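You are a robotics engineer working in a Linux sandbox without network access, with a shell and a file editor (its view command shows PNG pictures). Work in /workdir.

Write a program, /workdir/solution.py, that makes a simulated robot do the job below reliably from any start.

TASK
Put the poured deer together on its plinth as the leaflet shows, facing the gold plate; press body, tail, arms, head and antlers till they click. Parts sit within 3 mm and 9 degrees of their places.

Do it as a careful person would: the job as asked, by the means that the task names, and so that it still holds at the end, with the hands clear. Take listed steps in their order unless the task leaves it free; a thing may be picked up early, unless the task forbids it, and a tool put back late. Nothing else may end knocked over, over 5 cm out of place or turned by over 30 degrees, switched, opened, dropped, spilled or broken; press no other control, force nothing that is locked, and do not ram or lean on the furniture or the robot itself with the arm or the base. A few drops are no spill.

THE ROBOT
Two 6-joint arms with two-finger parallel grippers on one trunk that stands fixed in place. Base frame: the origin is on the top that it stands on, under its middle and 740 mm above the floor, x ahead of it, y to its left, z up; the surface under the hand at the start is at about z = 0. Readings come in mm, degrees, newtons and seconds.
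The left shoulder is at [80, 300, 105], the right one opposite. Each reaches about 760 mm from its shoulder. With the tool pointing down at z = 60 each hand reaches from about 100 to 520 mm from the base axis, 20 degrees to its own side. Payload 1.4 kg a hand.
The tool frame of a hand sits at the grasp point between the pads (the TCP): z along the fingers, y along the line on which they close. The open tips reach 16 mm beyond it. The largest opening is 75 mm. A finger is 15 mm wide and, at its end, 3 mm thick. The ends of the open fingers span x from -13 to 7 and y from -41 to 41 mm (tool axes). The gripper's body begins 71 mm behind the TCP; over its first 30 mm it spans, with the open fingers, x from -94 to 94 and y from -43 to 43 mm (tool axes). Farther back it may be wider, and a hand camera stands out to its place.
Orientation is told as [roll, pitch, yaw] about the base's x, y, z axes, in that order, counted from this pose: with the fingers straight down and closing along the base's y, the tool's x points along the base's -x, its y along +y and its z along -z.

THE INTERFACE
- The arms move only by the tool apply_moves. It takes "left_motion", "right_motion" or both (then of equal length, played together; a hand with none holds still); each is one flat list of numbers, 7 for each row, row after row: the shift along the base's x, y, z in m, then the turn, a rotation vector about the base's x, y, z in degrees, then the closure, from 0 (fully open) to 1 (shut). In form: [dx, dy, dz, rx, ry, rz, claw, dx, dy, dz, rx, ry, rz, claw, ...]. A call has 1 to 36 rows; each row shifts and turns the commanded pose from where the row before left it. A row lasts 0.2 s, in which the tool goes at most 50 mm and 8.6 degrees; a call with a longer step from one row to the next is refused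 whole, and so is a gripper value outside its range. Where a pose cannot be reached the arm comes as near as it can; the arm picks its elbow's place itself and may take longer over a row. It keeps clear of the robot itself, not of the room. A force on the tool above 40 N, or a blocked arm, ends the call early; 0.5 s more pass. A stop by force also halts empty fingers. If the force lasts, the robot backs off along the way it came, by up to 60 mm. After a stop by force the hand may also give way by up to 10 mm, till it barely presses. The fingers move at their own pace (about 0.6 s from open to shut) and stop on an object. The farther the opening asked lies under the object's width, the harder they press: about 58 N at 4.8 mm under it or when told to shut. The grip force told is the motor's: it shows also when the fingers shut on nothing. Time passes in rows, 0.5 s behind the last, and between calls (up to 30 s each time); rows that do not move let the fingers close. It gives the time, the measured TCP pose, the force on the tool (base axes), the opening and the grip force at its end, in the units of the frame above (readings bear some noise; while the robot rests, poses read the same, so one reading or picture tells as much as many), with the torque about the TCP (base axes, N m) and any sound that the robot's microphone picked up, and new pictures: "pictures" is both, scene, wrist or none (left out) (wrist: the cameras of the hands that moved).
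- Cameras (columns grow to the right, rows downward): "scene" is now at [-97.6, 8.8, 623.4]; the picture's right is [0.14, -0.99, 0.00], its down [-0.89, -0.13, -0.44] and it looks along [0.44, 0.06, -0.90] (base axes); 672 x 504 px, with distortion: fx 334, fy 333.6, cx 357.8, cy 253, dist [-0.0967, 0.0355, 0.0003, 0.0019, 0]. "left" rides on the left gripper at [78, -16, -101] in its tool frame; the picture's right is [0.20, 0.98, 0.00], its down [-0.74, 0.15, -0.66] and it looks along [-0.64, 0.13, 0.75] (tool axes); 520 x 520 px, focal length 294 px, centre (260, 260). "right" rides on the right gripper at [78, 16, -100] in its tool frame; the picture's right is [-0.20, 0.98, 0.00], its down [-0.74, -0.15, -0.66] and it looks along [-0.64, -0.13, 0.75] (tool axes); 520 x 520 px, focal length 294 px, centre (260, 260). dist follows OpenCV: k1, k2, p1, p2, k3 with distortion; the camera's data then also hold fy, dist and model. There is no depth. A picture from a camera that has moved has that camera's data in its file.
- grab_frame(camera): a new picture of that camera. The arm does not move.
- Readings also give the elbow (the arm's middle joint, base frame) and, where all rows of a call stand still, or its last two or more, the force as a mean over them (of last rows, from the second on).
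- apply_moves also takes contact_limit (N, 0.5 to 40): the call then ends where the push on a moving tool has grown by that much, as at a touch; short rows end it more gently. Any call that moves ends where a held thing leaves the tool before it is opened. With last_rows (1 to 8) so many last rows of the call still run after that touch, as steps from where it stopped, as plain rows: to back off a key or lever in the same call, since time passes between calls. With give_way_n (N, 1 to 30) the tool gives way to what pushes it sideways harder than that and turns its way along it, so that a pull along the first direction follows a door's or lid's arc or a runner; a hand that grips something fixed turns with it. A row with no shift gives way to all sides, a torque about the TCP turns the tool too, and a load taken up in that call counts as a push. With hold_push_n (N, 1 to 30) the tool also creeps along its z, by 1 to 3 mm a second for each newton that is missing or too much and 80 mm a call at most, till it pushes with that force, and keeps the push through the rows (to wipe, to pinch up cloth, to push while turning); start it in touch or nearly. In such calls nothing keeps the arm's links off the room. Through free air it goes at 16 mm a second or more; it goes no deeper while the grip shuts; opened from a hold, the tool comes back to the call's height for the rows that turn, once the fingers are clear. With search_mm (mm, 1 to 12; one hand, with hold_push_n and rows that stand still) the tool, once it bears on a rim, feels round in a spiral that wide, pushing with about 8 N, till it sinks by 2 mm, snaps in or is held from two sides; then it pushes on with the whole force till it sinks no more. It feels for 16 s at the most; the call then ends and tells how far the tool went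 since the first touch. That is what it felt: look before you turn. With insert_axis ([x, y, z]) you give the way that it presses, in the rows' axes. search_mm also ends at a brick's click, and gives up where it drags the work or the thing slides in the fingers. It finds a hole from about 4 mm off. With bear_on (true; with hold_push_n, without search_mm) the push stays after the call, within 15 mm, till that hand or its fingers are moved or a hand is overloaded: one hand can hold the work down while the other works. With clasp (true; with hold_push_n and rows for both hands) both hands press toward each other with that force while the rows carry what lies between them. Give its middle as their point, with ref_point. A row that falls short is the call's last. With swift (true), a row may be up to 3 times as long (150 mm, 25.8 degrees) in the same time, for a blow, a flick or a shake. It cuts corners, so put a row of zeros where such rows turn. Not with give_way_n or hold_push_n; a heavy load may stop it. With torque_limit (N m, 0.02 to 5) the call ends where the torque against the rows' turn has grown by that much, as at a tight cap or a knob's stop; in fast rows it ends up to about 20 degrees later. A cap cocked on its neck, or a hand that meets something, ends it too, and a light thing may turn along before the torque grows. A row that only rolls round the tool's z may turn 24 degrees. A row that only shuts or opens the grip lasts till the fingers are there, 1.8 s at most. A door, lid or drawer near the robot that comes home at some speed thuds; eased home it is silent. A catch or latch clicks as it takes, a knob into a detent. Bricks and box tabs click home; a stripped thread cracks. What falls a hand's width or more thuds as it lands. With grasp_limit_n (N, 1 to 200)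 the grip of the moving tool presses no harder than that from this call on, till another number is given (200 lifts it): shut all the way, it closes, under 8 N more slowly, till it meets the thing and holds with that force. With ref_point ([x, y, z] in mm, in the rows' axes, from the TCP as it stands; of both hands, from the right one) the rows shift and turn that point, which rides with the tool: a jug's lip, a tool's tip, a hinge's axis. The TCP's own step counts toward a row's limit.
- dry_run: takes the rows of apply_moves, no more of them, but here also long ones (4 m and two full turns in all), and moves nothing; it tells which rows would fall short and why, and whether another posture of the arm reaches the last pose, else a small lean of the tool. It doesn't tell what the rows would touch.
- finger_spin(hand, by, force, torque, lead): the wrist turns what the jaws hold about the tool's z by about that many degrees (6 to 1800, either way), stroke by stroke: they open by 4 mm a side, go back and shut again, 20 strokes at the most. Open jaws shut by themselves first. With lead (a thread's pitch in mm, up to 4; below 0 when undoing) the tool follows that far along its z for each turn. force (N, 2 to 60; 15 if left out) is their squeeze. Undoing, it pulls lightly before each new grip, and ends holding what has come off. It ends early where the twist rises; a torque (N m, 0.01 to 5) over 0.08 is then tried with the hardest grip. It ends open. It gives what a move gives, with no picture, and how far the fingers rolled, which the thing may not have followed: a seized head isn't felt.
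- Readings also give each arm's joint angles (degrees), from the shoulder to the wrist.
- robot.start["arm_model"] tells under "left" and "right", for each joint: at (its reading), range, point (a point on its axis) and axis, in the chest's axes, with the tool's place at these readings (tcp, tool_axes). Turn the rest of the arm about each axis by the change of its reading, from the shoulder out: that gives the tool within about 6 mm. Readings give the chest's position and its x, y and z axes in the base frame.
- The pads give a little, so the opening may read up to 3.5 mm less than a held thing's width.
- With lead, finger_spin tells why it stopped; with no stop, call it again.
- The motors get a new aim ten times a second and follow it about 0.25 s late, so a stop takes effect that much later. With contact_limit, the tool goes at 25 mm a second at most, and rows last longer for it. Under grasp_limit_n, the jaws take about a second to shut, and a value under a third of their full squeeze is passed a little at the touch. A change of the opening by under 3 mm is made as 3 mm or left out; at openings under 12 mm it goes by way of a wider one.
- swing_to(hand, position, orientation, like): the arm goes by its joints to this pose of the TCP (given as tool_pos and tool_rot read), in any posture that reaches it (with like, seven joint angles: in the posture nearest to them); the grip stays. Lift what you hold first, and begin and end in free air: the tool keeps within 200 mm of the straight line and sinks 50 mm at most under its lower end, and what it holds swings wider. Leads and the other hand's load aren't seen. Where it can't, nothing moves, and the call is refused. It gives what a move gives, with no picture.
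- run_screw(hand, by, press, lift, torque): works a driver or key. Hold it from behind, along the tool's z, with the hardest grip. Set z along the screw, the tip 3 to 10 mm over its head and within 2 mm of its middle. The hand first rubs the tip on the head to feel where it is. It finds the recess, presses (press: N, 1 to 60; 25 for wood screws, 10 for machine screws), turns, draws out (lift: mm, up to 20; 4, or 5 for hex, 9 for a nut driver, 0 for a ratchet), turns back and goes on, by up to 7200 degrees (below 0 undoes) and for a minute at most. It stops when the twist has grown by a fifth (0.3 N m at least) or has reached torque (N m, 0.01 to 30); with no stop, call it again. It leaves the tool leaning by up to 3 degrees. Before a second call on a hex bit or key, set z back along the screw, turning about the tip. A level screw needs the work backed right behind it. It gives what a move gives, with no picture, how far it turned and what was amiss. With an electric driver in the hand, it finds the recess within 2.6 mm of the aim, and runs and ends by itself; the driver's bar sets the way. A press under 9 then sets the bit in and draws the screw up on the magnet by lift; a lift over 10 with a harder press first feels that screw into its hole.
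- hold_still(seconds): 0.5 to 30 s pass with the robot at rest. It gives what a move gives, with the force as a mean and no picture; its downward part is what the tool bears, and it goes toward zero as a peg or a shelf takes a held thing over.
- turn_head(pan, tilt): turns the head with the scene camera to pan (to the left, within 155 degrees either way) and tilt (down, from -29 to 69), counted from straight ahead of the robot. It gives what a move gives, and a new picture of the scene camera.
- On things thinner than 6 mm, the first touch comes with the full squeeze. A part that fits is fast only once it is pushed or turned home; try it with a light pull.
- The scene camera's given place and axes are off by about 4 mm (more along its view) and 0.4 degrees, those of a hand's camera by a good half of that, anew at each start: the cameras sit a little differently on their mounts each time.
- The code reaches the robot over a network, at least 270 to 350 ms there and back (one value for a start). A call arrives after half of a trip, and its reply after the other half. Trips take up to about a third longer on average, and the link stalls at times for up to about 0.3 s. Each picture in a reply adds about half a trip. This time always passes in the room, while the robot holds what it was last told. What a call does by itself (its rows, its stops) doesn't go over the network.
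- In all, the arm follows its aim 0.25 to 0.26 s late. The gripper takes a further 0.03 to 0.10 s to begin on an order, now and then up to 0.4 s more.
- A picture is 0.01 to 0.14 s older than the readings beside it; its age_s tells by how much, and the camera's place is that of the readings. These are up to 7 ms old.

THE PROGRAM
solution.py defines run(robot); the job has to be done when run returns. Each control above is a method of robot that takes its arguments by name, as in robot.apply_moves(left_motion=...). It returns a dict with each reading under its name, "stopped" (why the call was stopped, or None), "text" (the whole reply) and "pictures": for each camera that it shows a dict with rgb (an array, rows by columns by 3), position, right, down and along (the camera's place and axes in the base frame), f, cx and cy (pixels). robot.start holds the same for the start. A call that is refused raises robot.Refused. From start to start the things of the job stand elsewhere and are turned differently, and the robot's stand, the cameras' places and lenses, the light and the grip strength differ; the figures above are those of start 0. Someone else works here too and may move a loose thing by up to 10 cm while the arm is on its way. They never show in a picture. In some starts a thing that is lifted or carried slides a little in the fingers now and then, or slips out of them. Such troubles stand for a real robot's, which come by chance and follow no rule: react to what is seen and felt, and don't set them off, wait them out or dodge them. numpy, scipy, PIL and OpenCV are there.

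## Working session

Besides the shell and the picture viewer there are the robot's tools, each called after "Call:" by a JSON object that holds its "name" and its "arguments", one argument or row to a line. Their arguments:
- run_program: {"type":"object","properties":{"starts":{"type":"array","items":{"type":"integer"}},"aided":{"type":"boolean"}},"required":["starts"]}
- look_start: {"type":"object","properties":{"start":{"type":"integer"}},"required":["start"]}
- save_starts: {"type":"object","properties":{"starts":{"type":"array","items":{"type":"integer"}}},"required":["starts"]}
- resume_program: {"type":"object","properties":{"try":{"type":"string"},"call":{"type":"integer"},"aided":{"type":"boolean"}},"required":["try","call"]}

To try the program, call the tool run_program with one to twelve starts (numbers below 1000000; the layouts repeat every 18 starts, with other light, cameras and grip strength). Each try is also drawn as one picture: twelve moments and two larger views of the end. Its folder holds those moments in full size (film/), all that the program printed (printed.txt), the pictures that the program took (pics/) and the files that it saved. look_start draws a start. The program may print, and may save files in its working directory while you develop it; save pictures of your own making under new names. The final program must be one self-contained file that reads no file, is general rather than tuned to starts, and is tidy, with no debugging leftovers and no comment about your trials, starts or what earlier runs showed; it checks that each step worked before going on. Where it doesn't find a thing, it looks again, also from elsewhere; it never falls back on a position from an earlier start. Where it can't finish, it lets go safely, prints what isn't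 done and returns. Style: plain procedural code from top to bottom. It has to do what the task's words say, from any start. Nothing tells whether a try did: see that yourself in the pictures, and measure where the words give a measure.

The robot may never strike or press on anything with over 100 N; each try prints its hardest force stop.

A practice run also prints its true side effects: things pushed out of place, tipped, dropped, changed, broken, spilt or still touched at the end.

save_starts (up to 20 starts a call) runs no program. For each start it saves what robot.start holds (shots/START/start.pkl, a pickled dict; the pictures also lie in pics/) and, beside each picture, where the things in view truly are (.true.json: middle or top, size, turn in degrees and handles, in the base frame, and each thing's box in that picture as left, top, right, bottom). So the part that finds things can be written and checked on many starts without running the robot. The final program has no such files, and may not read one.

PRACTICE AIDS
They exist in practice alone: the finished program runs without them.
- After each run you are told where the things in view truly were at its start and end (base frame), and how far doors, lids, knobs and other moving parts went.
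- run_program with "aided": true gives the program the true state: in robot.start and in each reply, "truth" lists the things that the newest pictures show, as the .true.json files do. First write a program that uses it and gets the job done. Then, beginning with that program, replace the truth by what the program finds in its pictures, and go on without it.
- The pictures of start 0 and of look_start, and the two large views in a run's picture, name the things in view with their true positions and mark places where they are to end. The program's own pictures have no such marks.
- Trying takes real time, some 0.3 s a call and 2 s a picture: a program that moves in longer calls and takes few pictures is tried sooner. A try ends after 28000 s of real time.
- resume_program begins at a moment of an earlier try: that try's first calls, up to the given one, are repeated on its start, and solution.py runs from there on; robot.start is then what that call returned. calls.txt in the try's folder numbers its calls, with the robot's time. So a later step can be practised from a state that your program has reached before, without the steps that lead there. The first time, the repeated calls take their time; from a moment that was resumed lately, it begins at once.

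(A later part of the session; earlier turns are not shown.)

View /workdir/view/a.png

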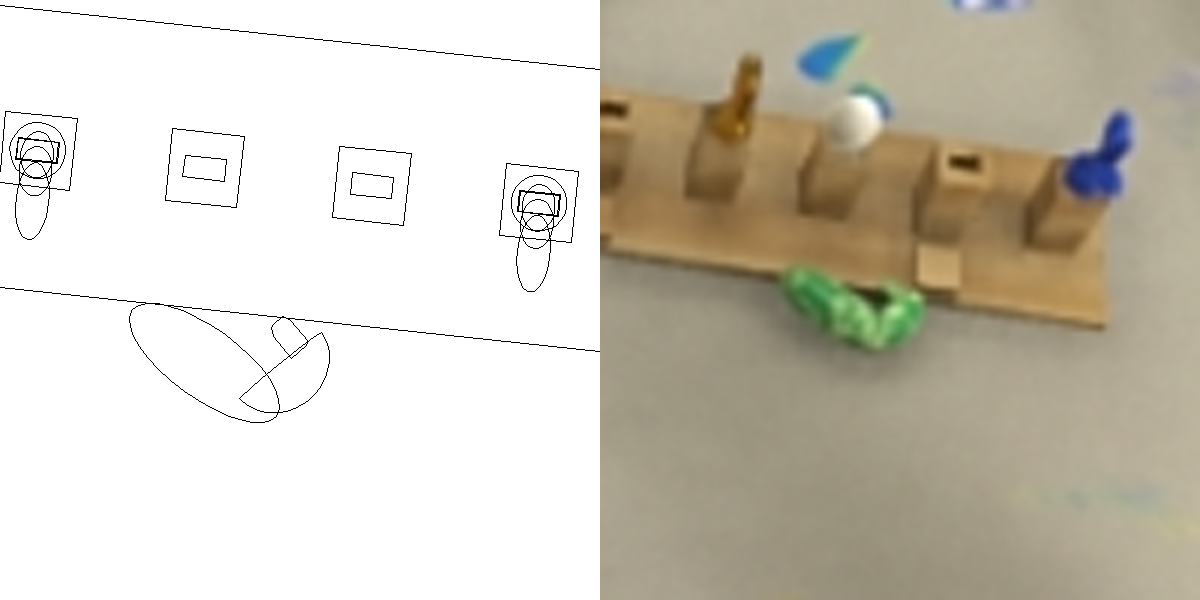

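```bash
cd /workdir && wc -l src/*.py dev/*.py && cat src/10_geometry.py src/15_kinematics.py src/20_shapes.py
```

```text
   117 src/10_geometry.py
   105 src/15_kinematics.py
   165 src/20_shapes.py
   195 src/30_vision.py
   229 src/40_belief.py
   120 src/50_room.py
   149 src/52_finding.py
    70 src/55_grasps.py
   234 src/60_plans.py
   146 src/70_moves.py
   174 src/75_looking.py
   159 src/80_handling.py
    56 dev/ba.py
     4 dev/base.py
    25 dev/carve.py
    24 dev/carve2.py
    24 dev/col.py
    13 dev/crop.py
    39 dev/debug.py
    25 dev/e1.py
    17 dev/e10.py
    17 dev/e11.py
    24 dev/e2.py
    23 dev/e3.py
    21 dev/e4.py
    25 dev/e5.py
    25 dev/e5b.py
    18 dev/e6.py
     7 dev/e7.py
    18 dev/e8.py
    30 dev/e9.py
     4 dev/ed.py
    14 dev/err1.py
    33 dev/err2.py
    60 dev/fing.py
    17 dev/fit1.py
    29 dev/fit2.py
    19 dev/k1.py
    37 dev/lib0.py
    23 dev/logs.py
    18 dev/mont.py
    29 dev/mv0.py
    40 dev/shapes.py
     9 dev/show.py
    29 dev/stats.py
    19 dev/t1.py
    18 dev/t10.py
     5 dev/t11.py
    12 dev/t12.py
    32 dev/t13.py
    10 dev/t14.py
    16 dev/t15.py
    19 dev/t2.py
    13 dev/t3.py
     5 dev/t4.py
    44 dev/t5.py
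    13 dev/t6.py
     8 dev/t7.py
     9 dev/t8.py
     9 dev/t9.py
    14 dev/tfind.py
    13 dev/tile.py
    50 dev/util.py
    22 dev/why.py
  2990 total
from functools import cache
from itertools import product

import cv2
import numpy as np
from scipy.ndimage import map_coordinates
from scipy.sparse.csgraph import dijkstra
from scipy.spatial import ConvexHull
from scipy.spatial.transform import Rotation

# ---------------------------------------------------------------- geometry
# Lengths are in mm and angles in degrees. A pose is a 4 x 4 matrix.

UP = np.array([0.0, 0.0, 1.0])


def unit(v):
    return np.asarray(v, float) / np.linalg.norm(v)


def turn(vector):
    """The rotation matrix of a rotation vector."""
    return cv2.Rodrigues(np.radians(np.asarray(vector, float)))[0]


def turn_vector(R):
    return Rotation.from_matrix(R[:3, :3]).as_rotvec(degrees=True)


def frame(at=(0, 0, 0), R=np.eye(3)):
    T = np.eye(4)
    T[:3, :3], T[:3, 3] = R, at
    return T


def standing(x, y, z=0.0, yaw=0.0):
    return frame((x, y, z), turn((0, 0, yaw)))


def inverse(T):
    return frame(-T[:3, :3].T @ T[:3, 3], T[:3, :3].T)


def apply(T, points):
    return np.asarray(points, float) @ T[:3, :3].T + T[:3, 3]


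def nudged(T, step):
    """T shifted by step[:3] and turned about its own origin by step[3:], in the outer axes."""
    T = T.copy()
    T[..., :3, 3] += step[:3]
    T[..., :3, :3] = turn(step[3:6]) @ T[..., :3, :3]
    return T


def raised(T, height):
    return frame((0, 0, height)) @ T


def backed(T, length):
    return T @ frame((0, 0, -length))


def difference(A, B):
    """The step that nudges B onto A."""
    return np.r_[A[:3, 3] - B[:3, 3], turn_vector(A[:3, :3] @ B[:3, :3].T)]


def heading(v):
    return np.degrees(np.arctan2(v[1], v[0]))


def wrapped(angle):
    return (angle + 180) % 360 - 180


def angle_between(a, b):
    return np.degrees(np.arccos(np.clip(unit(a) @ unit(b), -1, 1)))


# ---------------------------------------------------------------- convex solids


def ring(z, a, b=None, at=(0, 0), n=48):
    t = np.arange(n) * 2 * np.pi / n
    return np.c_[at[0] + a * np.cos(t), at[1] + (b or a) * np.sin(t), np.full(n, z)]


def loft(*rings, at=(0, 0), n=48):
    """A solid through level ellipses, each given as (z, half width[, half depth])."""
    return np.vstack([ring(*r, at=at, n=n) for r in rings])


def egg(centre, radii, lean=(0, 0, 0), lowest=-88):
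    t = np.radians(np.linspace(lowest, 88, 17))
    ball = loft(*zip(np.sin(t), np.cos(t)), n=24)
    return (ball * radii) @ turn(lean).T + centre


def oblong(z, a, b, at=(0, 0)):
    return np.array([(at[0] + i * a, at[1] + j * b, z) for i, j in ((1, 1), (-1, 1), (-1, -1), (1, -1))])


def block(*levels, at=(0, 0)):
    """A solid through level rectangles, each given as (z, half width, half depth)."""
    return np.vstack([oblong(*level, at=at) for level in levels])


def make_shape(solids, marks=()):
    """solids: (colour, corners) of convex pieces; marks: (colour, outline) of spots that face upward."""
    pieces, first = [], 0
    for is_solid, group in ((True, solids), (False, marks)):
        for colour, corners in group:
            planes = np.unique(ConvexHull(corners).equations.round(4), axis=0) if is_solid else None
            pieces.append({"colour": colour, "index": np.arange(first, first + len(corners)), "planes": planes})
            first += len(corners)
    return {"pieces": pieces, "corners": np.vstack([c for _, c in (*solids, *marks)])}
# ---------------------------------------------------------------- the robot's arms

HANDS = ("left", "right")
SIDE = {"left": 1, "right": -1}
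FINGERS_DOWN = np.diag([-1.0, 1.0, -1.0])
SHOULDER_OUT, UPPER_ARM, FOREARM, FOREARM_BEND, WRIST_LINK = 20.1, 264.0, 252.0, 13.73, 73.6
WRIST_IN_TOOL = np.array([-44.0, 0.0, -166.5])
JOINT_LOW = np.array([-100.0, -70, 26, -88, 22, -118])
JOINT_HIGH = np.array([125.0, 100, 163, 88, 158, 118])
JOINT_SPRINGS = np.radians([80, 80, 80, 10, 10, 10])  # N m for each degree that a joint lags behind its command
MOST_LAG = 15.5


def other(hand):
    return "right" if hand == "left" else "left"


def arm_base(hand):
    return np.array([60.0, 300.0 * SIDE[hand], 105.0])


def about(axis, degrees):
    """Rotation matrices about x, y or z (0, 1, 2), for one angle or an array of them."""
    c, s = np.cos(np.radians(degrees)), np.sin(np.radians(degrees))
    R = np.zeros(np.shape(degrees) + (3, 3))
    i, j = (axis + 1) % 3, (axis + 2) % 3
    R[..., axis, axis], R[..., i, i], R[..., j, j], R[..., j, i], R[..., i, j] = 1, c, c, s, -s
    return R


def tool_axes(azimuth, tilt):
    """Fingers tilted from straight down toward the azimuth, with the camera on the side away from it."""
    return about(2, azimuth) @ about(1, -tilt) @ FINGERS_DOWN


def arm_points(hand, q):
    """Shoulder, elbow, end of the forearm and wrist, and the tool's pose, at the joint angles q[..., 6]."""
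    q1, q2, q3, q4, q5, q6 = np.moveaxis(q, -1, 0)
    plane = about(2, -SIDE[hand] * q1)
    link = plane @ about(1, q2 + q3 + q4 - 180)
    shoulder = arm_base(hand) + SHOULDER_OUT * plane[..., 0]
    elbow = shoulder + UPPER_ARM * (plane @ about(1, q2))[..., 2]
    forearm_end = elbow + FOREARM * (plane @ about(1, q2 + q3 - FOREARM_BEND))[..., 2]
    wrist = forearm_end - WRIST_LINK * link[..., 2]
    T = np.zeros(np.shape(q1) + (4, 4))
    T[..., :3, :3] = link @ about(0, SIDE[hand] * (q5 - 90)) @ about(2, SIDE[hand] * q6) @ FINGERS_DOWN
    T[..., :3, 3] = wrist - T[..., :3, :3] @ WRIST_IN_TOOL
    T[..., 3, 3] = 1
    return np.stack([shoulder, elbow, forearm_end, wrist], -2), T


def tool_at(hand, q):
    return arm_points(hand, q)[1]


def joints_for(hand, T):
    """The joint angles for the tool poses T[..., 4, 4]; poses out of reach get an elbow angle out of range."""
    wrist = T[..., :3, 3] + T[..., :3, :3] @ WRIST_IN_TOOL - arm_base(hand)
    swing = np.degrees(np.arctan2(wrist[..., 1], wrist[..., 0]))
    M = about(2, -swing) @ T[..., :3, :3] @ FINGERS_DOWN
    pitch = np.arctan2(M[..., 0, 2], M[..., 2, 2])
    sideways = -np.degrees(np.arcsin(np.clip(M[..., 1, 2], -1, 1)))
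    roll = np.degrees(np.arctan2(M[..., 1, 0], M[..., 1, 1]))
    out = np.hypot(wrist[..., 0], wrist[..., 1]) - SHOULDER_OUT + WRIST_LINK * np.sin(pitch)
    high = wrist[..., 2] + WRIST_LINK * np.cos(pitch)
    cosine = (out ** 2 + high ** 2 - UPPER_ARM ** 2 - FOREARM ** 2) / (2 * UPPER_ARM * FOREARM)
    bend = np.arccos(np.clip(cosine, -1, 1))
    q2 = np.degrees(np.arctan2(out, high) - np.arctan2(FOREARM * np.sin(bend), UPPER_ARM + FOREARM * np.cos(bend)))
    q3 = np.degrees(bend) + FOREARM_BEND - 100 * np.maximum(cosine - 1, 0)
    side = SIDE[hand]
    return np.stack([-side * swing, q2, q3, np.degrees(pitch) + 180 - q2 - q3, 90 + side * sideways, side * roll], -1)


def joint_room(q):
    """How far the joints are from their stops, from a straight elbow, and from folding the hand onto the upper arm."""
    points, T = arm_points("left", q)
    upper, camera = points[..., 1, :] - points[..., 0, :], T[..., :3, :] @ (83, -17, -109, 1) - points[..., 0, :]
    along = np.clip((camera * upper).sum(-1, keepdims=True) / UPPER_ARM ** 2, 0, 1)
    fold = q[..., 2] + q[..., 3] + 0.7 * np.maximum(q[..., 2] - 145, 0) + 0.25 * np.maximum(np.abs(q[..., 4] - 90) - 35, 0)
    folded = np.minimum(204 - fold, (np.linalg.norm(camera - along * upper, axis=-1) - 63) / 2)
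    return np.minimum(np.minimum(q - JOINT_LOW, JOINT_HIGH - q).min(-1), folded)


def gravity_load(hand, q):
    """Roughly the torques (N m) that the arm's own weight puts on joints 2 to 5."""
    (shoulder, elbow, forearm_end, wrist), T = arm_points(hand, q)
    masses = ((1.4, (shoulder + elbow) / 2), (1.0, (elbow + forearm_end) / 2), (0.8, wrist), (0.7, wrist + 90 * T[:3, 2]))
    across = about(2, -SIDE[hand] * q[0])[:, 1]
    axes = (across, across, across, SIDE[hand] * np.cross(across, unit(forearm_end - wrist)))
    return np.array([sum(0.0098 * m * np.cross(UP, at - joint) @ axes[i] for m, at in masses[i:])
                     for i, joint in enumerate((shoulder, elbow, forearm_end, wrist))])


def push_torques(hand, q, point):
    """The joints' torques (N m) for each newton with which the tool presses straight down at a point of its frame."""
    rows = np.stack([tool_at(hand, q + step)[..., 2, :] for step in np.vstack([np.zeros(6), 0.01 * np.eye(6)])])
    heights = (rows[..., :3] * point).sum(-1) + rows[..., 3]
    return np.moveaxis(heights[0] - heights[1:], 0, -1) / np.radians(0.01) / 1000


def hardest_push(hand, q, point):
    """The force (N) at which a joint lags too far behind its command, or that command meets its stop."""
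    lag = push_torques(hand, q, point) / JOINT_SPRINGS
    allowed = np.minimum(np.where(lag > 0, JOINT_HIGH - q, q - JOINT_LOW), MOST_LAG)
    return (allowed / (np.abs(lag) + 1e-6)).min(-1)
# ---------------------------------------------------------------- the deer kit
# In each part's frame z is up, the deer's front is toward -y, and the face it sits on is at z = 0.

PEG = block((0, 2.5, 5), (-7, 2.5, 5), (-9, 1.5, 4))
BOTH = (-1, 1)
POSTS, POST_HEIGHT = (-84, -42, 0, 42, 84), 44


def plinth_shape():
    pins = [("steel", loft((13.6, 3), (63, 3), (64.8, 1.4), at=(17 * s, 0), n=16)) for s in BOTH]
    return make_shape([("black", loft((0, 53), (11.5, 53), (13.6, 50.9), n=96)), *pins],
                      [("brass", oblong(14.1, 16, 5.4, (0, -40.6)))])


def leg_shape():
    return make_shape([("purple", loft((0, 13.9), (2.1, 15.5), (21.2, 14.8), (36, 13.05)))], [("hole", ring(36, 3.3, n=16))])


def body_shape():
    trunk = loft((0, 30.8, 21.6), (7.1, 35.25, 24.7), (16.2, 36, 25.3), (33.4, 34.7, 24.3), (49, 32, 22.3))
    key = block((60.5, 6.1, 3.85), (71, 6.1, 3.85), (73, 4.4, 2.15))
    return make_shape(
        [("teal", trunk), ("teal", loft((49, 9.1), (60.5, 9.1), n=24)), ("teal", key),
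         ("teal", block((4.7, 8.9, 6), (15.85, 8.9, 6), at=(0, 30))), (None, egg((0, -24.6, 22), (10.5, 1.4, 8)))],
        [("hole", oblong(49, 2.65, 5.2, (24 * s, 0))) for s in BOTH] + [("hole", oblong(15.85, 5.1, 2.7, (0, 30)))])


def head_shape():
    skull = loft((0, 18.2, 11.2), (4.8, 26.2, 18.4), (13.1, 31.3, 21.9), (27.35, 31.95, 22.3), (40.6, 28.2, 19.7), (46, 23.1, 16))
    ears = [("pink", egg((36.8 * s, 2, 34.5), (10.9, 4.5, 5.5), (0, -27 * s, 0))) for s in BOTH]
    eyes = [("hole", egg((13.2 * s, -20, 29.7), (2.3, 1.3, 3.1))) for s in BOTH]
    face = [("white", egg((0, -20.75, 15.7), (12, 9.3, 8.7))), ("hole", egg((0, -29.5, 18.9), (3.8, 1.7, 2.9)))]
    return make_shape([("pink", skull), *ears, *eyes, *face], [("hole", oblong(46, 2.65, 5.15, (13 * s, 0))) for s in BOTH])


def collar_shape():
    return make_shape([("red", loft((0, 15.8), (12, 15.8))), ("brass", egg((0, -19.6, 6.2), (5.2,) * 3))])


def tail_shape():
    return make_shape([("white", egg((0, 3.8, 10.5), (9.1, 8.1, 11.5))), ("white", PEG @ turn((0, 0, 90)).T)])


def arm_shape(colour):
    shoulder = egg((6.3, 0, 0), (13.1, 9.85, 11), lowest=0)
    limb = egg((20.6, 0, -12.5), (8.8, 9.4, 22.3), (0, -14.8, 0))
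    return make_shape([(colour, solid) for solid in (shoulder, limb, PEG)])


def antler_shape(colour):
    tines = [egg((x, 0, z), (4.1, 4.1, length), (0, lean, 0))
             for x, z, length, lean in ((5.2, 25.3, 19.4, 14.1), (12.7, 23.3, 10.7, 61.4), (1.1, 33.9, 8.3, -34.5))]
    return make_shape([(colour, solid) for solid in (loft((0, 7), (8, 7), (11, 4.35), n=24), *tines, PEG)])


def rack_shape():
    posts = [("wood", block((6, 9, 9), (POST_HEIGHT, 9, 9), at=(x, 0))) for x in POSTS]
    return make_shape([("wood", block((0, 105, 35), (6, 105, 35))), *posts],
                      [("hole", oblong(POST_HEIGHT, 5.2, 2.7, (x, 0))) for x in POSTS])


def leaflet_shape():
    board = np.array([(210 * s, y, z) for s in BOTH for y, z in ((-96, 0), (55, 265), (62, 260), (-86, 0))], float)
    return make_shape([(None, board)])


SHAPES = {
    "plinth": plinth_shape(), "rack": rack_shape(), "leaflet": leaflet_shape(),
    "first leg": leg_shape(), "second leg": leg_shape(), "body": body_shape(), "tail": tail_shape(),
    "orange arm": arm_shape("orange"), "green arm": arm_shape("green"), "collar": collar_shape(), "head": head_shape(),
    "gold antler": antler_shape("gold"), "blue antler": antler_shape("blue"),
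}

# The leaflet's steps in their order: each part, what takes it, and its place on that.
PLACES = {
    "first leg": ("plinth", standing(-17, 0, 13.6)),
    "second leg": ("plinth", standing(17, 0, 13.6)),
    "body": ("plinth", standing(0, 0, 50.7)),
    "tail": ("body", standing(0, 30, 15.85)),
    "orange arm": ("body", standing(24, 0, 49)),
    "green arm": ("body", standing(-24, 0, 49, 180)),
    "collar": ("body", standing(0, 0, 49)),
    "head": ("body", standing(0, 0, 61)),
    "gold antler": ("head", standing(13, 0, 46)),
    "blue antler": ("head", standing(-13, 0, 46, 180)),
}

# How far above its place each kind of part first meets what takes it, and where the catch stops those that click.
MOUTH = {"leg": 51.2, "body": 14.1, "tail": 9, "arm": 9, "collar": 24, "head": 12, "antler": 9}
PEGGED = ("tail", "arm", "antler")
CLICKING = (*PEGGED, "body", "head")
CATCH = 2.5

# The ways in which each kind of thing can rest on the table, told by its direction that then points up.
RESTS = {
    "leg": [UP, (1, 0, 0.05), -UP],
    "body": [UP, (0, 1, 0), (0, -1, 0.35), (1, 0, 0), (-1, 0, 0)],
    "tail": [(0, 1, 0.1), (0, -1, 0.4), (1, 0, 0.3), (-1, 0, 0.3)],
    "arm": [(-0.13, 1, -0.08), (-0.13, -1, -0.08)],
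    "collar": [UP],
    "head": [UP, (0, -1, 0), -UP, (0, 1, -0.5), (0, 1, 0.7)],
    "antler": [(0, 1, 0.1), (0, -1, 0.1)],
}


def kind_of(name):
    return name.split()[-1]


def colour_of(name):
    return SHAPES[name]["pieces"][0]["colour"]


def middle_of(name, pose):
    corners = apply(pose, SHAPES[name]["corners"])
    return (corners.min(0) + corners.max(0)) / 2


def rest_pose(name, up):
    """A thing resting on the table over the origin, with its direction up pointing upward."""
    T = frame(R=Rotation.align_vectors([UP], [unit(up)])[0].as_matrix())
    return frame((*-middle_of(name, T)[:2], -apply(T, SHAPES[name]["corners"])[:, 2].min())) @ T


def post_poses(name):
    """The poses in which a part with a peg can stand in the rack."""
    return [standing(x, 0, POST_HEIGHT, yaw) for x in POSTS for yaw in ((0, 180) if name == "tail" else (90, -90))]


# ---------------------------------------------------------------- the gripper

# Cuts across a finger, in the tool's frame: z, front x, back x, and inner and outer y counted from the pad.
FINGER_CUTS = np.array([
    (16.2, 2.0, -2.0, 0, 1.7), (15.2, 4.65, -4.4, 0, 2.75), (6.7, 5.2, -12.65, 0, 4.3), (-9.3, 4.95, -26.9, 0.55, 7.05),
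    (-24.3, 5.8, -40.6, 1.65, 12.2), (-37.3, 5.45, -53.1, 2.45, 18.1), (-49.3, 7.4, -82.6, 3.15, 22), (-64, 8, -94, 3.15, 25)])


def finger_shape(side):
    cuts = [[(x, side * y, z) for x in (front, back) for y in (inner, outer)] for z, front, back, inner, outer in FINGER_CUTS]
    return make_shape([("black", np.array(a + b)) for a, b in zip(cuts, cuts[1:])])


def finger_balls():
    balls = []
    for z in (14.8, 11, 6.5, 1.5, -4, -10, -17, -25, -34, -45, -56):
        front, back, inner, outer = (np.interp(-z, -FINGER_CUTS[:, 0], column) for column in FINGER_CUTS.T[1:])
        radius = (outer - inner) / 2
        for x in np.linspace(front - radius, back + radius, min(6, int((front - back) / 4.5) + 1)):
            balls.append((x, inner + radius, z, radius))
    return np.array(balls)


FINGERS = {side: finger_shape(side) for side in BOTH}
PALM = make_shape([(None, block((-54, 52, 46), (-100, 52, 46), at=(-44, 0)))])
FINGER_BALLS = finger_balls()
WRIST = make_shape([(None, block((-58, 54, 48), (-86, 54, 48), at=(-44, 0))), (None, loft((-86, 48), (-215, 48), at=(-44, 0), n=12)),
                    (None, block((-88, 55, 36), (-135, 55, 36), at=(50, 0)))])


def hand_balls(hand, width):
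    """Balls (x, y, z, radius) that fill the gripper and its camera, in the tool's frame."""
    fingers = [(FINGER_BALLS + (0, width / 2, 0, 0)) * (1, side, 1, 1) for side in BOTH]
    palm = [(x, y, -70, 16) for x in (-82, -56, -30, -5) for y in (-33, -11, 11, 33)]
    camera = [(x, -SIDE[hand] * (x + 44) / 7.6, x / 5 - 126, radius) for x, radius in ((12, 9), (32, 9), (52, 9), (83, 18))]
    return np.vstack([*fingers, palm, camera, [(-44, 0, z, 42) for z in (-105, -135, -166)]])
```

```bash
cd /workdir && cat src/30_vision.py src/40_belief.py
```

```text
# ---------------------------------------------------------------- pictures

# Hue, its tolerance, and the saturations at which a pixel begins to count and counts fully.
TINTS = {
    "red": (-2, 14, 0.30, 0.55),
    "orange": (35, 17, 0.30, 0.60),
    "gold": (41, 14, 0.42, 0.65),
    "brass": (44, 20, 0.16, 0.34),
    "wood": (34, 11, 0.14, 0.28),
    "green": (118, 36, 0.07, 0.20),
    "teal": (184, 26, 0.06, 0.17),
    "blue": (230, 16, 0.25, 0.50),
    "purple": (269, 24, 0.08, 0.22),
    "pink": (-28, 24, 0.05, 0.15),
}


def make_view(picture):
    """A camera's picture, balanced so that the table comes out neutral and about 1 bright."""
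    rgb = picture["rgb"].astype(np.float32) + 4
    some = rgb[::4, ::4].reshape(-1, 3)
    plain = some[(some.max(1) < 1.45 * some.min(1)) & (some.mean(1) > 90) & (some.max(1) < 250)]
    if len(plain) < 50:
        plain = some
    level = plain.mean(1, keepdims=True)
    rgb /= (np.median(plain / level, axis=0) * np.median(level)).astype(np.float32)
    broad = cv2.medianBlur(np.clip(rgb[::8, ::8].mean(2) * 128, 0, 255).astype(np.uint8), 15)
    broad = cv2.GaussianBlur(np.maximum(broad / np.float32(128), 1), (0, 0), 3)
    rgb /= cv2.resize(broad, rgb.shape[1::-1])[..., None]
    axes = np.array([picture["right"], picture["down"], picture["along"]], float).T
    return {
        "rgb": rgb,
        "pose": frame(picture["position"], Rotation.from_matrix(axes).as_matrix()),
        "focal": np.array([picture["f"], picture.get("fy", picture["f"])]),
        "centre": np.array([picture["cx"], picture["cy"]]) - 0.5,
        "dist": picture.get("dist"),
    }


def project(view, points):
    """Pixels of points that are given in the camera's frame."""
    p = points[..., :2] / np.maximum(points[..., 2:], 1.0)
    if view["dist"] is not None:
        k1, k2, p1, p2, k3 = view["dist"]
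        x, y = np.moveaxis(np.clip(p, -1.6, 1.6), -1, 0)
        r2 = x * x + y * y
        k = 1 + r2 * (k1 + r2 * (k2 + r2 * k3))
        p = np.stack([x * k + 2 * p1 * x * y + p2 * (r2 + 2 * x * x), y * k + p1 * (r2 + 2 * y * y) + 2 * p2 * x * y], -1)
    return p * view["focal"] + view["centre"]


def pixel_ray(view, pixel):
    (fx, fy), (cx, cy) = view["focal"], view["centre"]
    K = np.array([[fx, 0, cx], [0, fy, cy], [0, 0, 1]])
    x, y = cv2.undistortPoints(np.array([[pixel]], float), K, view["dist"])[0, 0]
    return view["pose"][:3, :3] @ unit((x, y, 1))


def pixel_at_height(view, pixel, z):
    eye, ray = view["pose"][:3, 3], pixel_ray(view, pixel)
    return eye + ray * (z - eye[2]) / min(ray[2], -1e-3)


def likeness(rgb, colour):
    """How much each pixel has the colour, from 0 to 1."""
    r, g, b = np.moveaxis(rgb, -1, 0)
    top = np.maximum(np.maximum(r, g), b)
    x, y = r - (g + b) / 2, (g - b) * 0.866
    saturation = np.hypot(x, y) / (top + 0.05)
    if colour in ("black", "hole"):
        return np.clip((0.85 - top) / 0.3, 0, 1) * (1 if colour == "hole" else np.clip(4 - 10 * saturation, 0, 1))
    if colour == "white":
        return np.clip((top - 0.6) / 0.8, 0, 1) * np.clip(2.2 - 10 * saturation, 0, 1)
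    hue, tolerance, faint, full = TINTS[colour]
    off = np.abs(wrapped(np.degrees(np.arctan2(y, x)) - hue))
    return np.clip((saturation - faint) / (full - faint), 0, 1) * np.clip(3 - 2 * off / tolerance, 0, 1)


def sample(image, pixels):
    pixels = pixels.astype(np.float32)
    return cv2.remap(image, pixels[..., 0], pixels[..., 1], cv2.INTER_CUBIC, borderMode=cv2.BORDER_REPLICATE)


# ---------------------------------------------------------------- outlines of known shapes


def ray_span(planes, eye, points):
    """Where the rays from eye (0) through points (1) enter and leave a convex solid."""
    height = planes[:, :3] @ eye + planes[:, 3]
    slope = (points - eye) @ planes[:, :3].T
    t = -height / np.where(np.abs(slope) < 1e-9, 1e-9, slope)
    return np.where(slope < 0, t, 0).max(1), np.where(slope >= 0, t, 1e9).min(1)


def outlines(view, things, spacing=2.5):
    """The visible outline points of things, each given as (shape, pose in the camera's frame)."""
    size = np.array(view["rgb"].shape[1::-1])
    rows, covers = [], []
    for number, (shape, T) in enumerate(things):
        in_camera = apply(T, shape["corners"])
        pixels = project(view, in_camera)
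        for piece in shape["pieces"]:
            index = piece["index"]
            low, high = pixels[index].min(0), pixels[index].max(0)
            if in_camera[index, 2].min() < 10 or (high < 0).any() or (low > size).any():
                continue
            if piece["planes"] is not None:
                covers.append((number, piece, inverse(T), low - 4, high + 4))
            elif T[:3, 2] @ unit(in_camera[index[0]]) > -0.2:
                continue
            if piece["colour"] is None:
                continue
            a = index[cv2.convexHull(pixels[index].astype(np.float32), returnPoints=False)[:, 0]]
            b = np.roll(a, -1)
            side = pixels[b] - pixels[a]
            length = np.linalg.norm(side, axis=1) + 1e-9
            end = np.cumsum(length)
            along = np.arange(spacing / 2, end[-1], max(spacing, end[-1] / 160))
            k = np.searchsorted(end, along)
            share = 1 - (end[k] - along) / length[k]
            point = in_camera[a[k]] + (in_camera[b[k]] - in_camera[a[k]]) * share[:, None]
            normal = side[k, ::-1] * (1, -1) / length[k, None]
            rows.append((np.full(len(k), number), np.full(len(k), id(piece)), np.full(len(k), piece["colour"], "U8"),
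                         a[k], b[k], share, point, normal))
    if not rows:
        return None
    names = ("thing", "piece", "colour", "a", "b", "share", "point", "normal")
    line = {name: np.concatenate(column) for name, column in zip(names, zip(*rows))}
    pixel = line["pixel"] = project(view, line["point"])
    keep = ((pixel > 3) & (pixel < size - 4)).all(1)
    outward = np.c_[line["normal"], np.zeros(len(pixel))] * line["point"][:, 2:] / view["focal"][0]
    for number, piece, back, low, high in covers:
        near = np.flatnonzero(keep & ((pixel > low) & (pixel < high)).all(1) & (line["piece"] != id(piece)))
        if not len(near):
            continue
        for offset in (-1.5, 2.0):
            enter, leave = ray_span(piece["planes"], back[:3, 3], apply(back, line["point"][near] + offset * outward[near]))
            in_front = enter < np.where(line["colour"][near] == "hole", 0.96, 0.99)
            keep[near[(enter < leave) & (in_front | (offset > 0) & (line["colour"][near] == piece["colour"]))]] = False
    return {name: column[keep] for name, column in line.items()} if keep.any() else None


def edge_scores(view, line, reach):
    """How well each spot along each outline point's normal does as that edge."""
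    steps = np.arange(-reach - 3, reach + 3.01, 0.5)
    rgb = sample(view["rgb"], line["pixel"][:, None] + line["normal"][:, None] * steps[None, :, None])
    change = rgb[:, 7:-5] - rgb[:, 5:-7]
    grey = change.mean(2)
    strength = np.sqrt(grey ** 2 + 1.5 * ((change - grey[..., None]) ** 2).sum(2))
    fitness = np.full(strength.shape, 0.6)
    for colour in set(line["colour"]) - {"steel"}:
        rows = line["colour"] == colour
        like = likeness(rgb[rows], colour)
        inside, outside = (like[:, 1:-11] + like[:, 3:-9]) / 2, (like[:, 9:-3] + like[:, 11:-1]) / 2
        fitness[rows] = np.clip(inside - outside, 0, 1)
        if colour == "white":
            grey_inside = likeness(rgb[rows] / (rgb[rows].max(2, keepdims=True) + 0.05) * 1.5, colour)
            fitness[rows] = np.maximum(fitness[rows], 0.6 * grey_inside[:, 2:-10])
        if colour == "hole":
            strength[rows] = np.maximum(grey[rows], 0)
            fitness[rows] = inside * (1 - outside / 2)
    return steps[6:-6], strength, fitness


def find_edges(view, line, reach):
    """For each outline point: how far along its normal the edge lies, and how sure that is."""
    steps, strength, fitness = edge_scores(view, line, reach)
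    peak = np.zeros(strength.shape, bool)
    peak[:, 1:-1] = (strength[:, 1:-1] >= strength[:, :-2]) & (strength[:, 1:-1] > strength[:, 2:])
    score = peak * np.sqrt(np.minimum(strength, 0.5)) * fitness * np.minimum(strength / 0.08, 1)
    best = np.clip((score * np.exp(-0.7 * (steps / reach) ** 2)).argmax(1), 1, len(steps) - 2)
    rows = np.arange(len(best))
    before, at, after = (strength[rows, best + i] for i in (-1, 0, 1))
    fine = np.clip((after - before) / (2 * np.maximum(2 * at - before - after, 1e-6)), -0.5, 0.5)
    return steps[best] + 0.5 * fine, np.clip(score[rows, best] / 0.25, 0, 1)


def best_shift(view, line, radius):
    """The shift in pixels that lays the outline best on its colours, and how well it fits there (0 to 1)."""
    margin = radius + 6
    low = np.floor(line["pixel"].min(0)).astype(int) - 4
    size = np.ceil(line["pixel"].max(0)).astype(int) + 5 - low
    padded = cv2.copyMakeBorder(view["rgb"], *[margin] * 4, cv2.BORDER_CONSTANT, value=(1, 1, 1))
    (x, y), (width, height) = low + margin - radius, size + 2 * radius
    window = padded[y:y + height, x:x + width]
    score = np.zeros((2 * radius + 1,) * 2, np.float32)
    for colour in set(line["colour"]) - {"steel"}:
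        rows = line["colour"] == colour
        stencil = np.zeros(size[::-1], np.float32)
        for offset in (-2.5, -1.2, 1.2, 2.5):
            x, y = np.round(line["pixel"][rows] + offset * line["normal"][rows] - low).astype(int).T
            np.add.at(stencil, (y, x), -0.5 * np.sign(offset))
        score += cv2.matchTemplate(likeness(window, colour).astype(np.float32), stencil, cv2.TM_CCORR)
    _, best, _, at = cv2.minMaxLoc(score)
    return np.array(at) - radius, best / max((line["colour"] != "steel").sum(), 1)
# ---------------------------------------------------------------- what the robot believes
# One Kalman filter holds the errors of both arms and the poses of all things. Each thing's
# pose is kept relative to what carries it: the table, the plinth, the rack or a hand.

BASE, ZEROS, SAG, MOUNT, WOBBLE = slice(0, 6), slice(6, 12), slice(12, 16), slice(16, 22), slice(22, 28)
ARM_DOUBT = np.r_[6, 6, 4, 0.8, 0.8, 0.8, 1, 1, 1, 2.5, 2.5, 2, 0.03, 0.06, 0.3, 0.5,
                  2.2, 2.2, 2.2, 0.3, 0.3, 0.3, 0.6, 0.6, 0.5, 0.12, 0.12, 0.12]
USUAL_SAG = (0.045, 0.05, 0.5, 0.9)

things = {}
hands = {}
belief = {}


def start_belief(reply):
    things.clear()
    slots = np.arange(2 * len(ARM_DOUBT) + 6 * len(SHAPES))
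    belief["mean"], belief["cov"] = np.zeros(len(slots)), np.eye(len(slots))
    for number, hand in enumerate(HANDS):
        slot = slots[number * len(ARM_DOUBT):][:len(ARM_DOUBT)]
        read = read_pose(reply, hand)
        mount = inverse(read) @ make_view(reply["pictures"][hand])["pose"]
        hands[hand] = {"slot": slot, "read": read, "looked": read, "mount": mount,
                       "width": reply[hand + "_grip_width"], "closure": 0.0}
        belief["mean"][slot[SAG]] = USUAL_SAG
        belief["cov"][slot, slot] = ARM_DOUBT ** 2
    belief["slots"] = dict(zip(SHAPES, slots[2 * len(ARM_DOUBT):].reshape(-1, 6)))


def read_pose(reply, hand):
    R = Rotation.from_euler("xyz", reply[hand + "_tool_rot"], degrees=True).as_matrix()
    return frame(reply[hand + "_tool_pos"], R @ FINGERS_DOWN)


def bent_joints(hand, q, error):
    return error[ZEROS] + np.r_[0, error[SAG] * gravity_load(hand, q), 0]


def base_error(hand, error):
    return nudged(frame(arm_base(hand)), error[BASE]) @ frame(-arm_base(hand))


def true_tool(hand, x):
    """Where the tool is, given where it is read and the arm's errors."""
    error = x[hands[hand]["slot"]]
    q = joints_for(hand, hands[hand]["read"])
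    return nudged(base_error(hand, error) @ tool_at(hand, q + bent_joints(hand, q, error)), error[WOBBLE])


def arm_error(hand):
    return belief["mean"][hands[hand]["slot"]]


def joints_at(hand, T):
    """The true joint angles at which the tool truly is at T[..., 4, 4]."""
    return joints_for(hand, inverse(base_error(hand, arm_error(hand))) @ nudged(T, -arm_error(hand)[WOBBLE]))


def reading_at(hand, q):
    """The pose that is read when the joints truly are at q."""
    return tool_at(hand, q - bent_joints(hand, q - bent_joints(hand, q, arm_error(hand)), arm_error(hand)))


def pose_of(name, x=None):
    """The pose of a thing, of a hand's tool, or of a hand's camera, which is named (hand, "camera")."""
    x = belief["mean"] if x is None else x
    if name is None:
        return np.eye(4)
    if name in HANDS:
        return true_tool(name, x)
    if isinstance(name, tuple):
        hand = hands[name[0]]
        return true_tool(name[0], x) @ nudged(hand["mount"], x[hand["slot"]][MOUNT])
    return pose_of(things[name]["on"], x) @ nudged(things[name]["pose"], x[belief["slots"][name]])


def poses_without(*names):
    return {name: pose_of(name) for name in things if name not in names}


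def slots_of(name):
    if name is None:
        return np.zeros(0, int)
    if name in HANDS or isinstance(name, tuple):
        return hands[name if name in HANDS else name[0]]["slot"]
    return np.r_[belief["slots"][name], slots_of(things[name]["on"])]


def pose_slopes(name):
    """How the pose changes with each entry of the belief: shift and turn about the base frame's origin."""
    if name in things:
        slopes = pose_slopes(things[name]["on"])
        varied = belief["slots"][name]
    else:
        slopes = np.zeros((6, len(belief["mean"])))
        varied = slots_of(name)
    back = inverse(pose_of(name))
    for i in varied:
        x = belief["mean"].copy()
        x[i] += 0.01
        D = pose_of(name, x) @ back
        slopes[:, i] = np.r_[D[:3, 3], D[2, 1], D[0, 2], D[1, 0]] / 0.01
    return slopes


def place_thing(name, on, pose, doubt):
    """Forget what was known of a thing and put it at pose on its carrier."""
    things[name] = {**things.get(name, {}), "on": on, "pose": pose}
    slot = belief["slots"][name]
    belief["mean"][slot] = belief["cov"][slot] = belief["cov"][:, slot] = 0
    belief["cov"][slot, slot] = np.square(doubt)


def add_doubt(name, doubt):
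    slot = belief["slots"][name]
    belief["cov"][slot, slot] += np.square(doubt)


def fade_wobble(hand):
    """What the model of the arm leaves unexplained changes as the arm moves on."""
    step = difference(hands[hand]["read"], hands[hand]["looked"])
    kept = 0.97 * np.exp(-np.linalg.norm(step * (1, 1, 1, 3, 3, 3)) / 150)
    slot = hands[hand]["slot"][WOBBLE]
    belief["mean"][slot] *= kept
    belief["cov"][slot] *= kept
    belief["cov"][:, slot] *= kept
    belief["cov"][slot, slot] += (1 - kept ** 2) * ARM_DOUBT[WOBBLE] ** 2
    hands[hand]["looked"] = hands[hand]["read"]


def fingers_of(hand):
    """Shape, carrier and pose on it of a hand's fingers."""
    return [(FINGERS[side], hand, frame((0, side * hands[hand]["width"] / 2, 0))) for side in BOTH] + [(PALM, hand, np.eye(4))]


def seen_outlines(hand, view, names):
    """The outlines, in a hand's picture, of the named things and of the fingers, with everything else hiding them."""
    back = inverse(pose_of((hand, "camera")))
    items = [(SHAPES[name], name, np.eye(4)) for name in things] + fingers_of(hand) + fingers_of(other(hand))
    poses = {name: back @ pose_of(name) for name in (*things, *HANDS)}
    line = outlines(view, [(shape, poses[name] @ T) for shape, name, T in items])
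    if line is None:
        return {}
    owner = np.array([name for _, name, _ in items])[line["thing"]]
    owner[(owner == hand) & (apply(inverse(poses[hand]), line["point"])[:, 2] < -40)] = ""
    return {name: {key: column[owner == name] for key, column in line.items()}
            for name in names if (owner == name).sum() >= 12}


def pixel_slopes(hand, view, points, directions, slopes):
    """How the pixels of points (camera frame) move along directions; slopes is the thing's less the camera's."""
    camera = pose_of((hand, "camera"))
    pull = np.c_[directions, -(directions * points[:, :2]).sum(1) / points[:, 2]] * view["focal"][0] / points[:, 2:]
    pull = pull @ camera[:3, :3].T
    return np.c_[pull, np.cross(apply(camera, points), pull)] @ slopes


def absorb(prior, rows, misses):
    """Set the belief to the prior, corrected by measurements that are scaled to unit noise."""
    mean, cov = prior
    A, b = np.vstack(rows), np.concatenate(misses)
    root = np.linalg.cholesky(cov + 1e-9 * np.eye(len(mean)))
    B = A @ root
    gain = root @ np.linalg.inv(np.eye(len(mean)) + B.T @ B)
    belief["mean"] = mean + gain @ (B.T @ (b + A @ (belief["mean"] - mean)))
    belief["cov"] = gain @ root.T


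def match_roughly(hand, view, name, slopes, widen):
    """Where a thing's place in the picture is in doubt, find it by its colours and pull the belief there."""
    line = seen_outlines(hand, view, [name]).get(name)
    if line is None:
        return None
    A = pixel_slopes(hand, view, np.tile(line["point"].mean(0), (2, 1)), np.eye(2), slopes)
    spread = np.sqrt(np.linalg.eigvalsh(A @ belief["cov"] @ A.T).max())
    if spread < 1.5 and not widen:
        return None
    shift, fit = best_shift(view, line, int(min(3 * spread + 4 + widen, 90)))
    if fit < 0.25:
        return None
    absorb((belief["mean"], belief["cov"]), [A / 2], [shift / 2])
    return fit


def match_edges(views, names, slopes, prior, reaches):
    """Fit the belief to the edges in the pictures; tells for each thing the share of its outline that was met."""
    for reach in reaches:
        rows, misses, met = [], [], {}
        for hand, view in views.items():
            for name, line in seen_outlines(hand, view, names).items():
                offset, sure = find_edges(view, line, reach)
                weight = np.sqrt(sure / (1 + (offset / max(0.6, reach / 3)) ** 2))
                A = pixel_slopes(hand, view, line["point"], line["normal"], slopes[name] - slopes[hand, "camera"])
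                A, b = A * weight[:, None], offset * weight
                # Blur makes a whole outline look a little fat or lean, which must not count as depth.
                damping = (1 - 1 / np.sqrt(1 + 0.3 ** 2 * weight @ weight)) / max(weight @ weight, 1e-9)
                rows.append(A - damping * np.outer(weight, weight @ A))
                misses.append(b - damping * weight * (weight @ b))
                met.setdefault(name, []).append((sure > 0.3) & (np.abs(offset) < 1.2))
        if not rows:
            return {}
        absorb(prior, rows, misses)
    return {name: (np.concatenate(hits).mean(), len(np.concatenate(hits))) for name, hits in met.items()}


def take_in(views, names, widen=0):
    """Update the belief from hand pictures. Gives the named things whose outlines were found."""
    for hand in views:
        fade_wobble(hand)
    prior = belief["mean"].copy(), belief["cov"].copy()
    names = list(names)
    slopes = {name: pose_slopes(name) for name in (*names, *[(hand, "camera") for hand in views])}
    while names:
        for hand, view in views.items():
            lines = seen_outlines(hand, view, names)
            for name in sorted(lines, key=lambda name: -len(lines[name]["pixel"])):
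                match_roughly(hand, view, name, slopes[name] - slopes[hand, "camera"], widen)
        met = match_edges(views, names, slopes, prior, (7, 5, 4, 3, 2, 2))
        missed = [name for name in met if met[name][0] < 0.45]
        if not missed:
            break
        names.remove(min(missed, key=lambda name: met[name][0]))
        belief["mean"], belief["cov"] = prior[0].copy(), prior[1].copy()
        met = {}
    for name in things:
        slot = belief["slots"][name]
        things[name]["pose"] = nudged(things[name]["pose"], belief["mean"][slot])
        belief["mean"][slot] = 0
    return met
```

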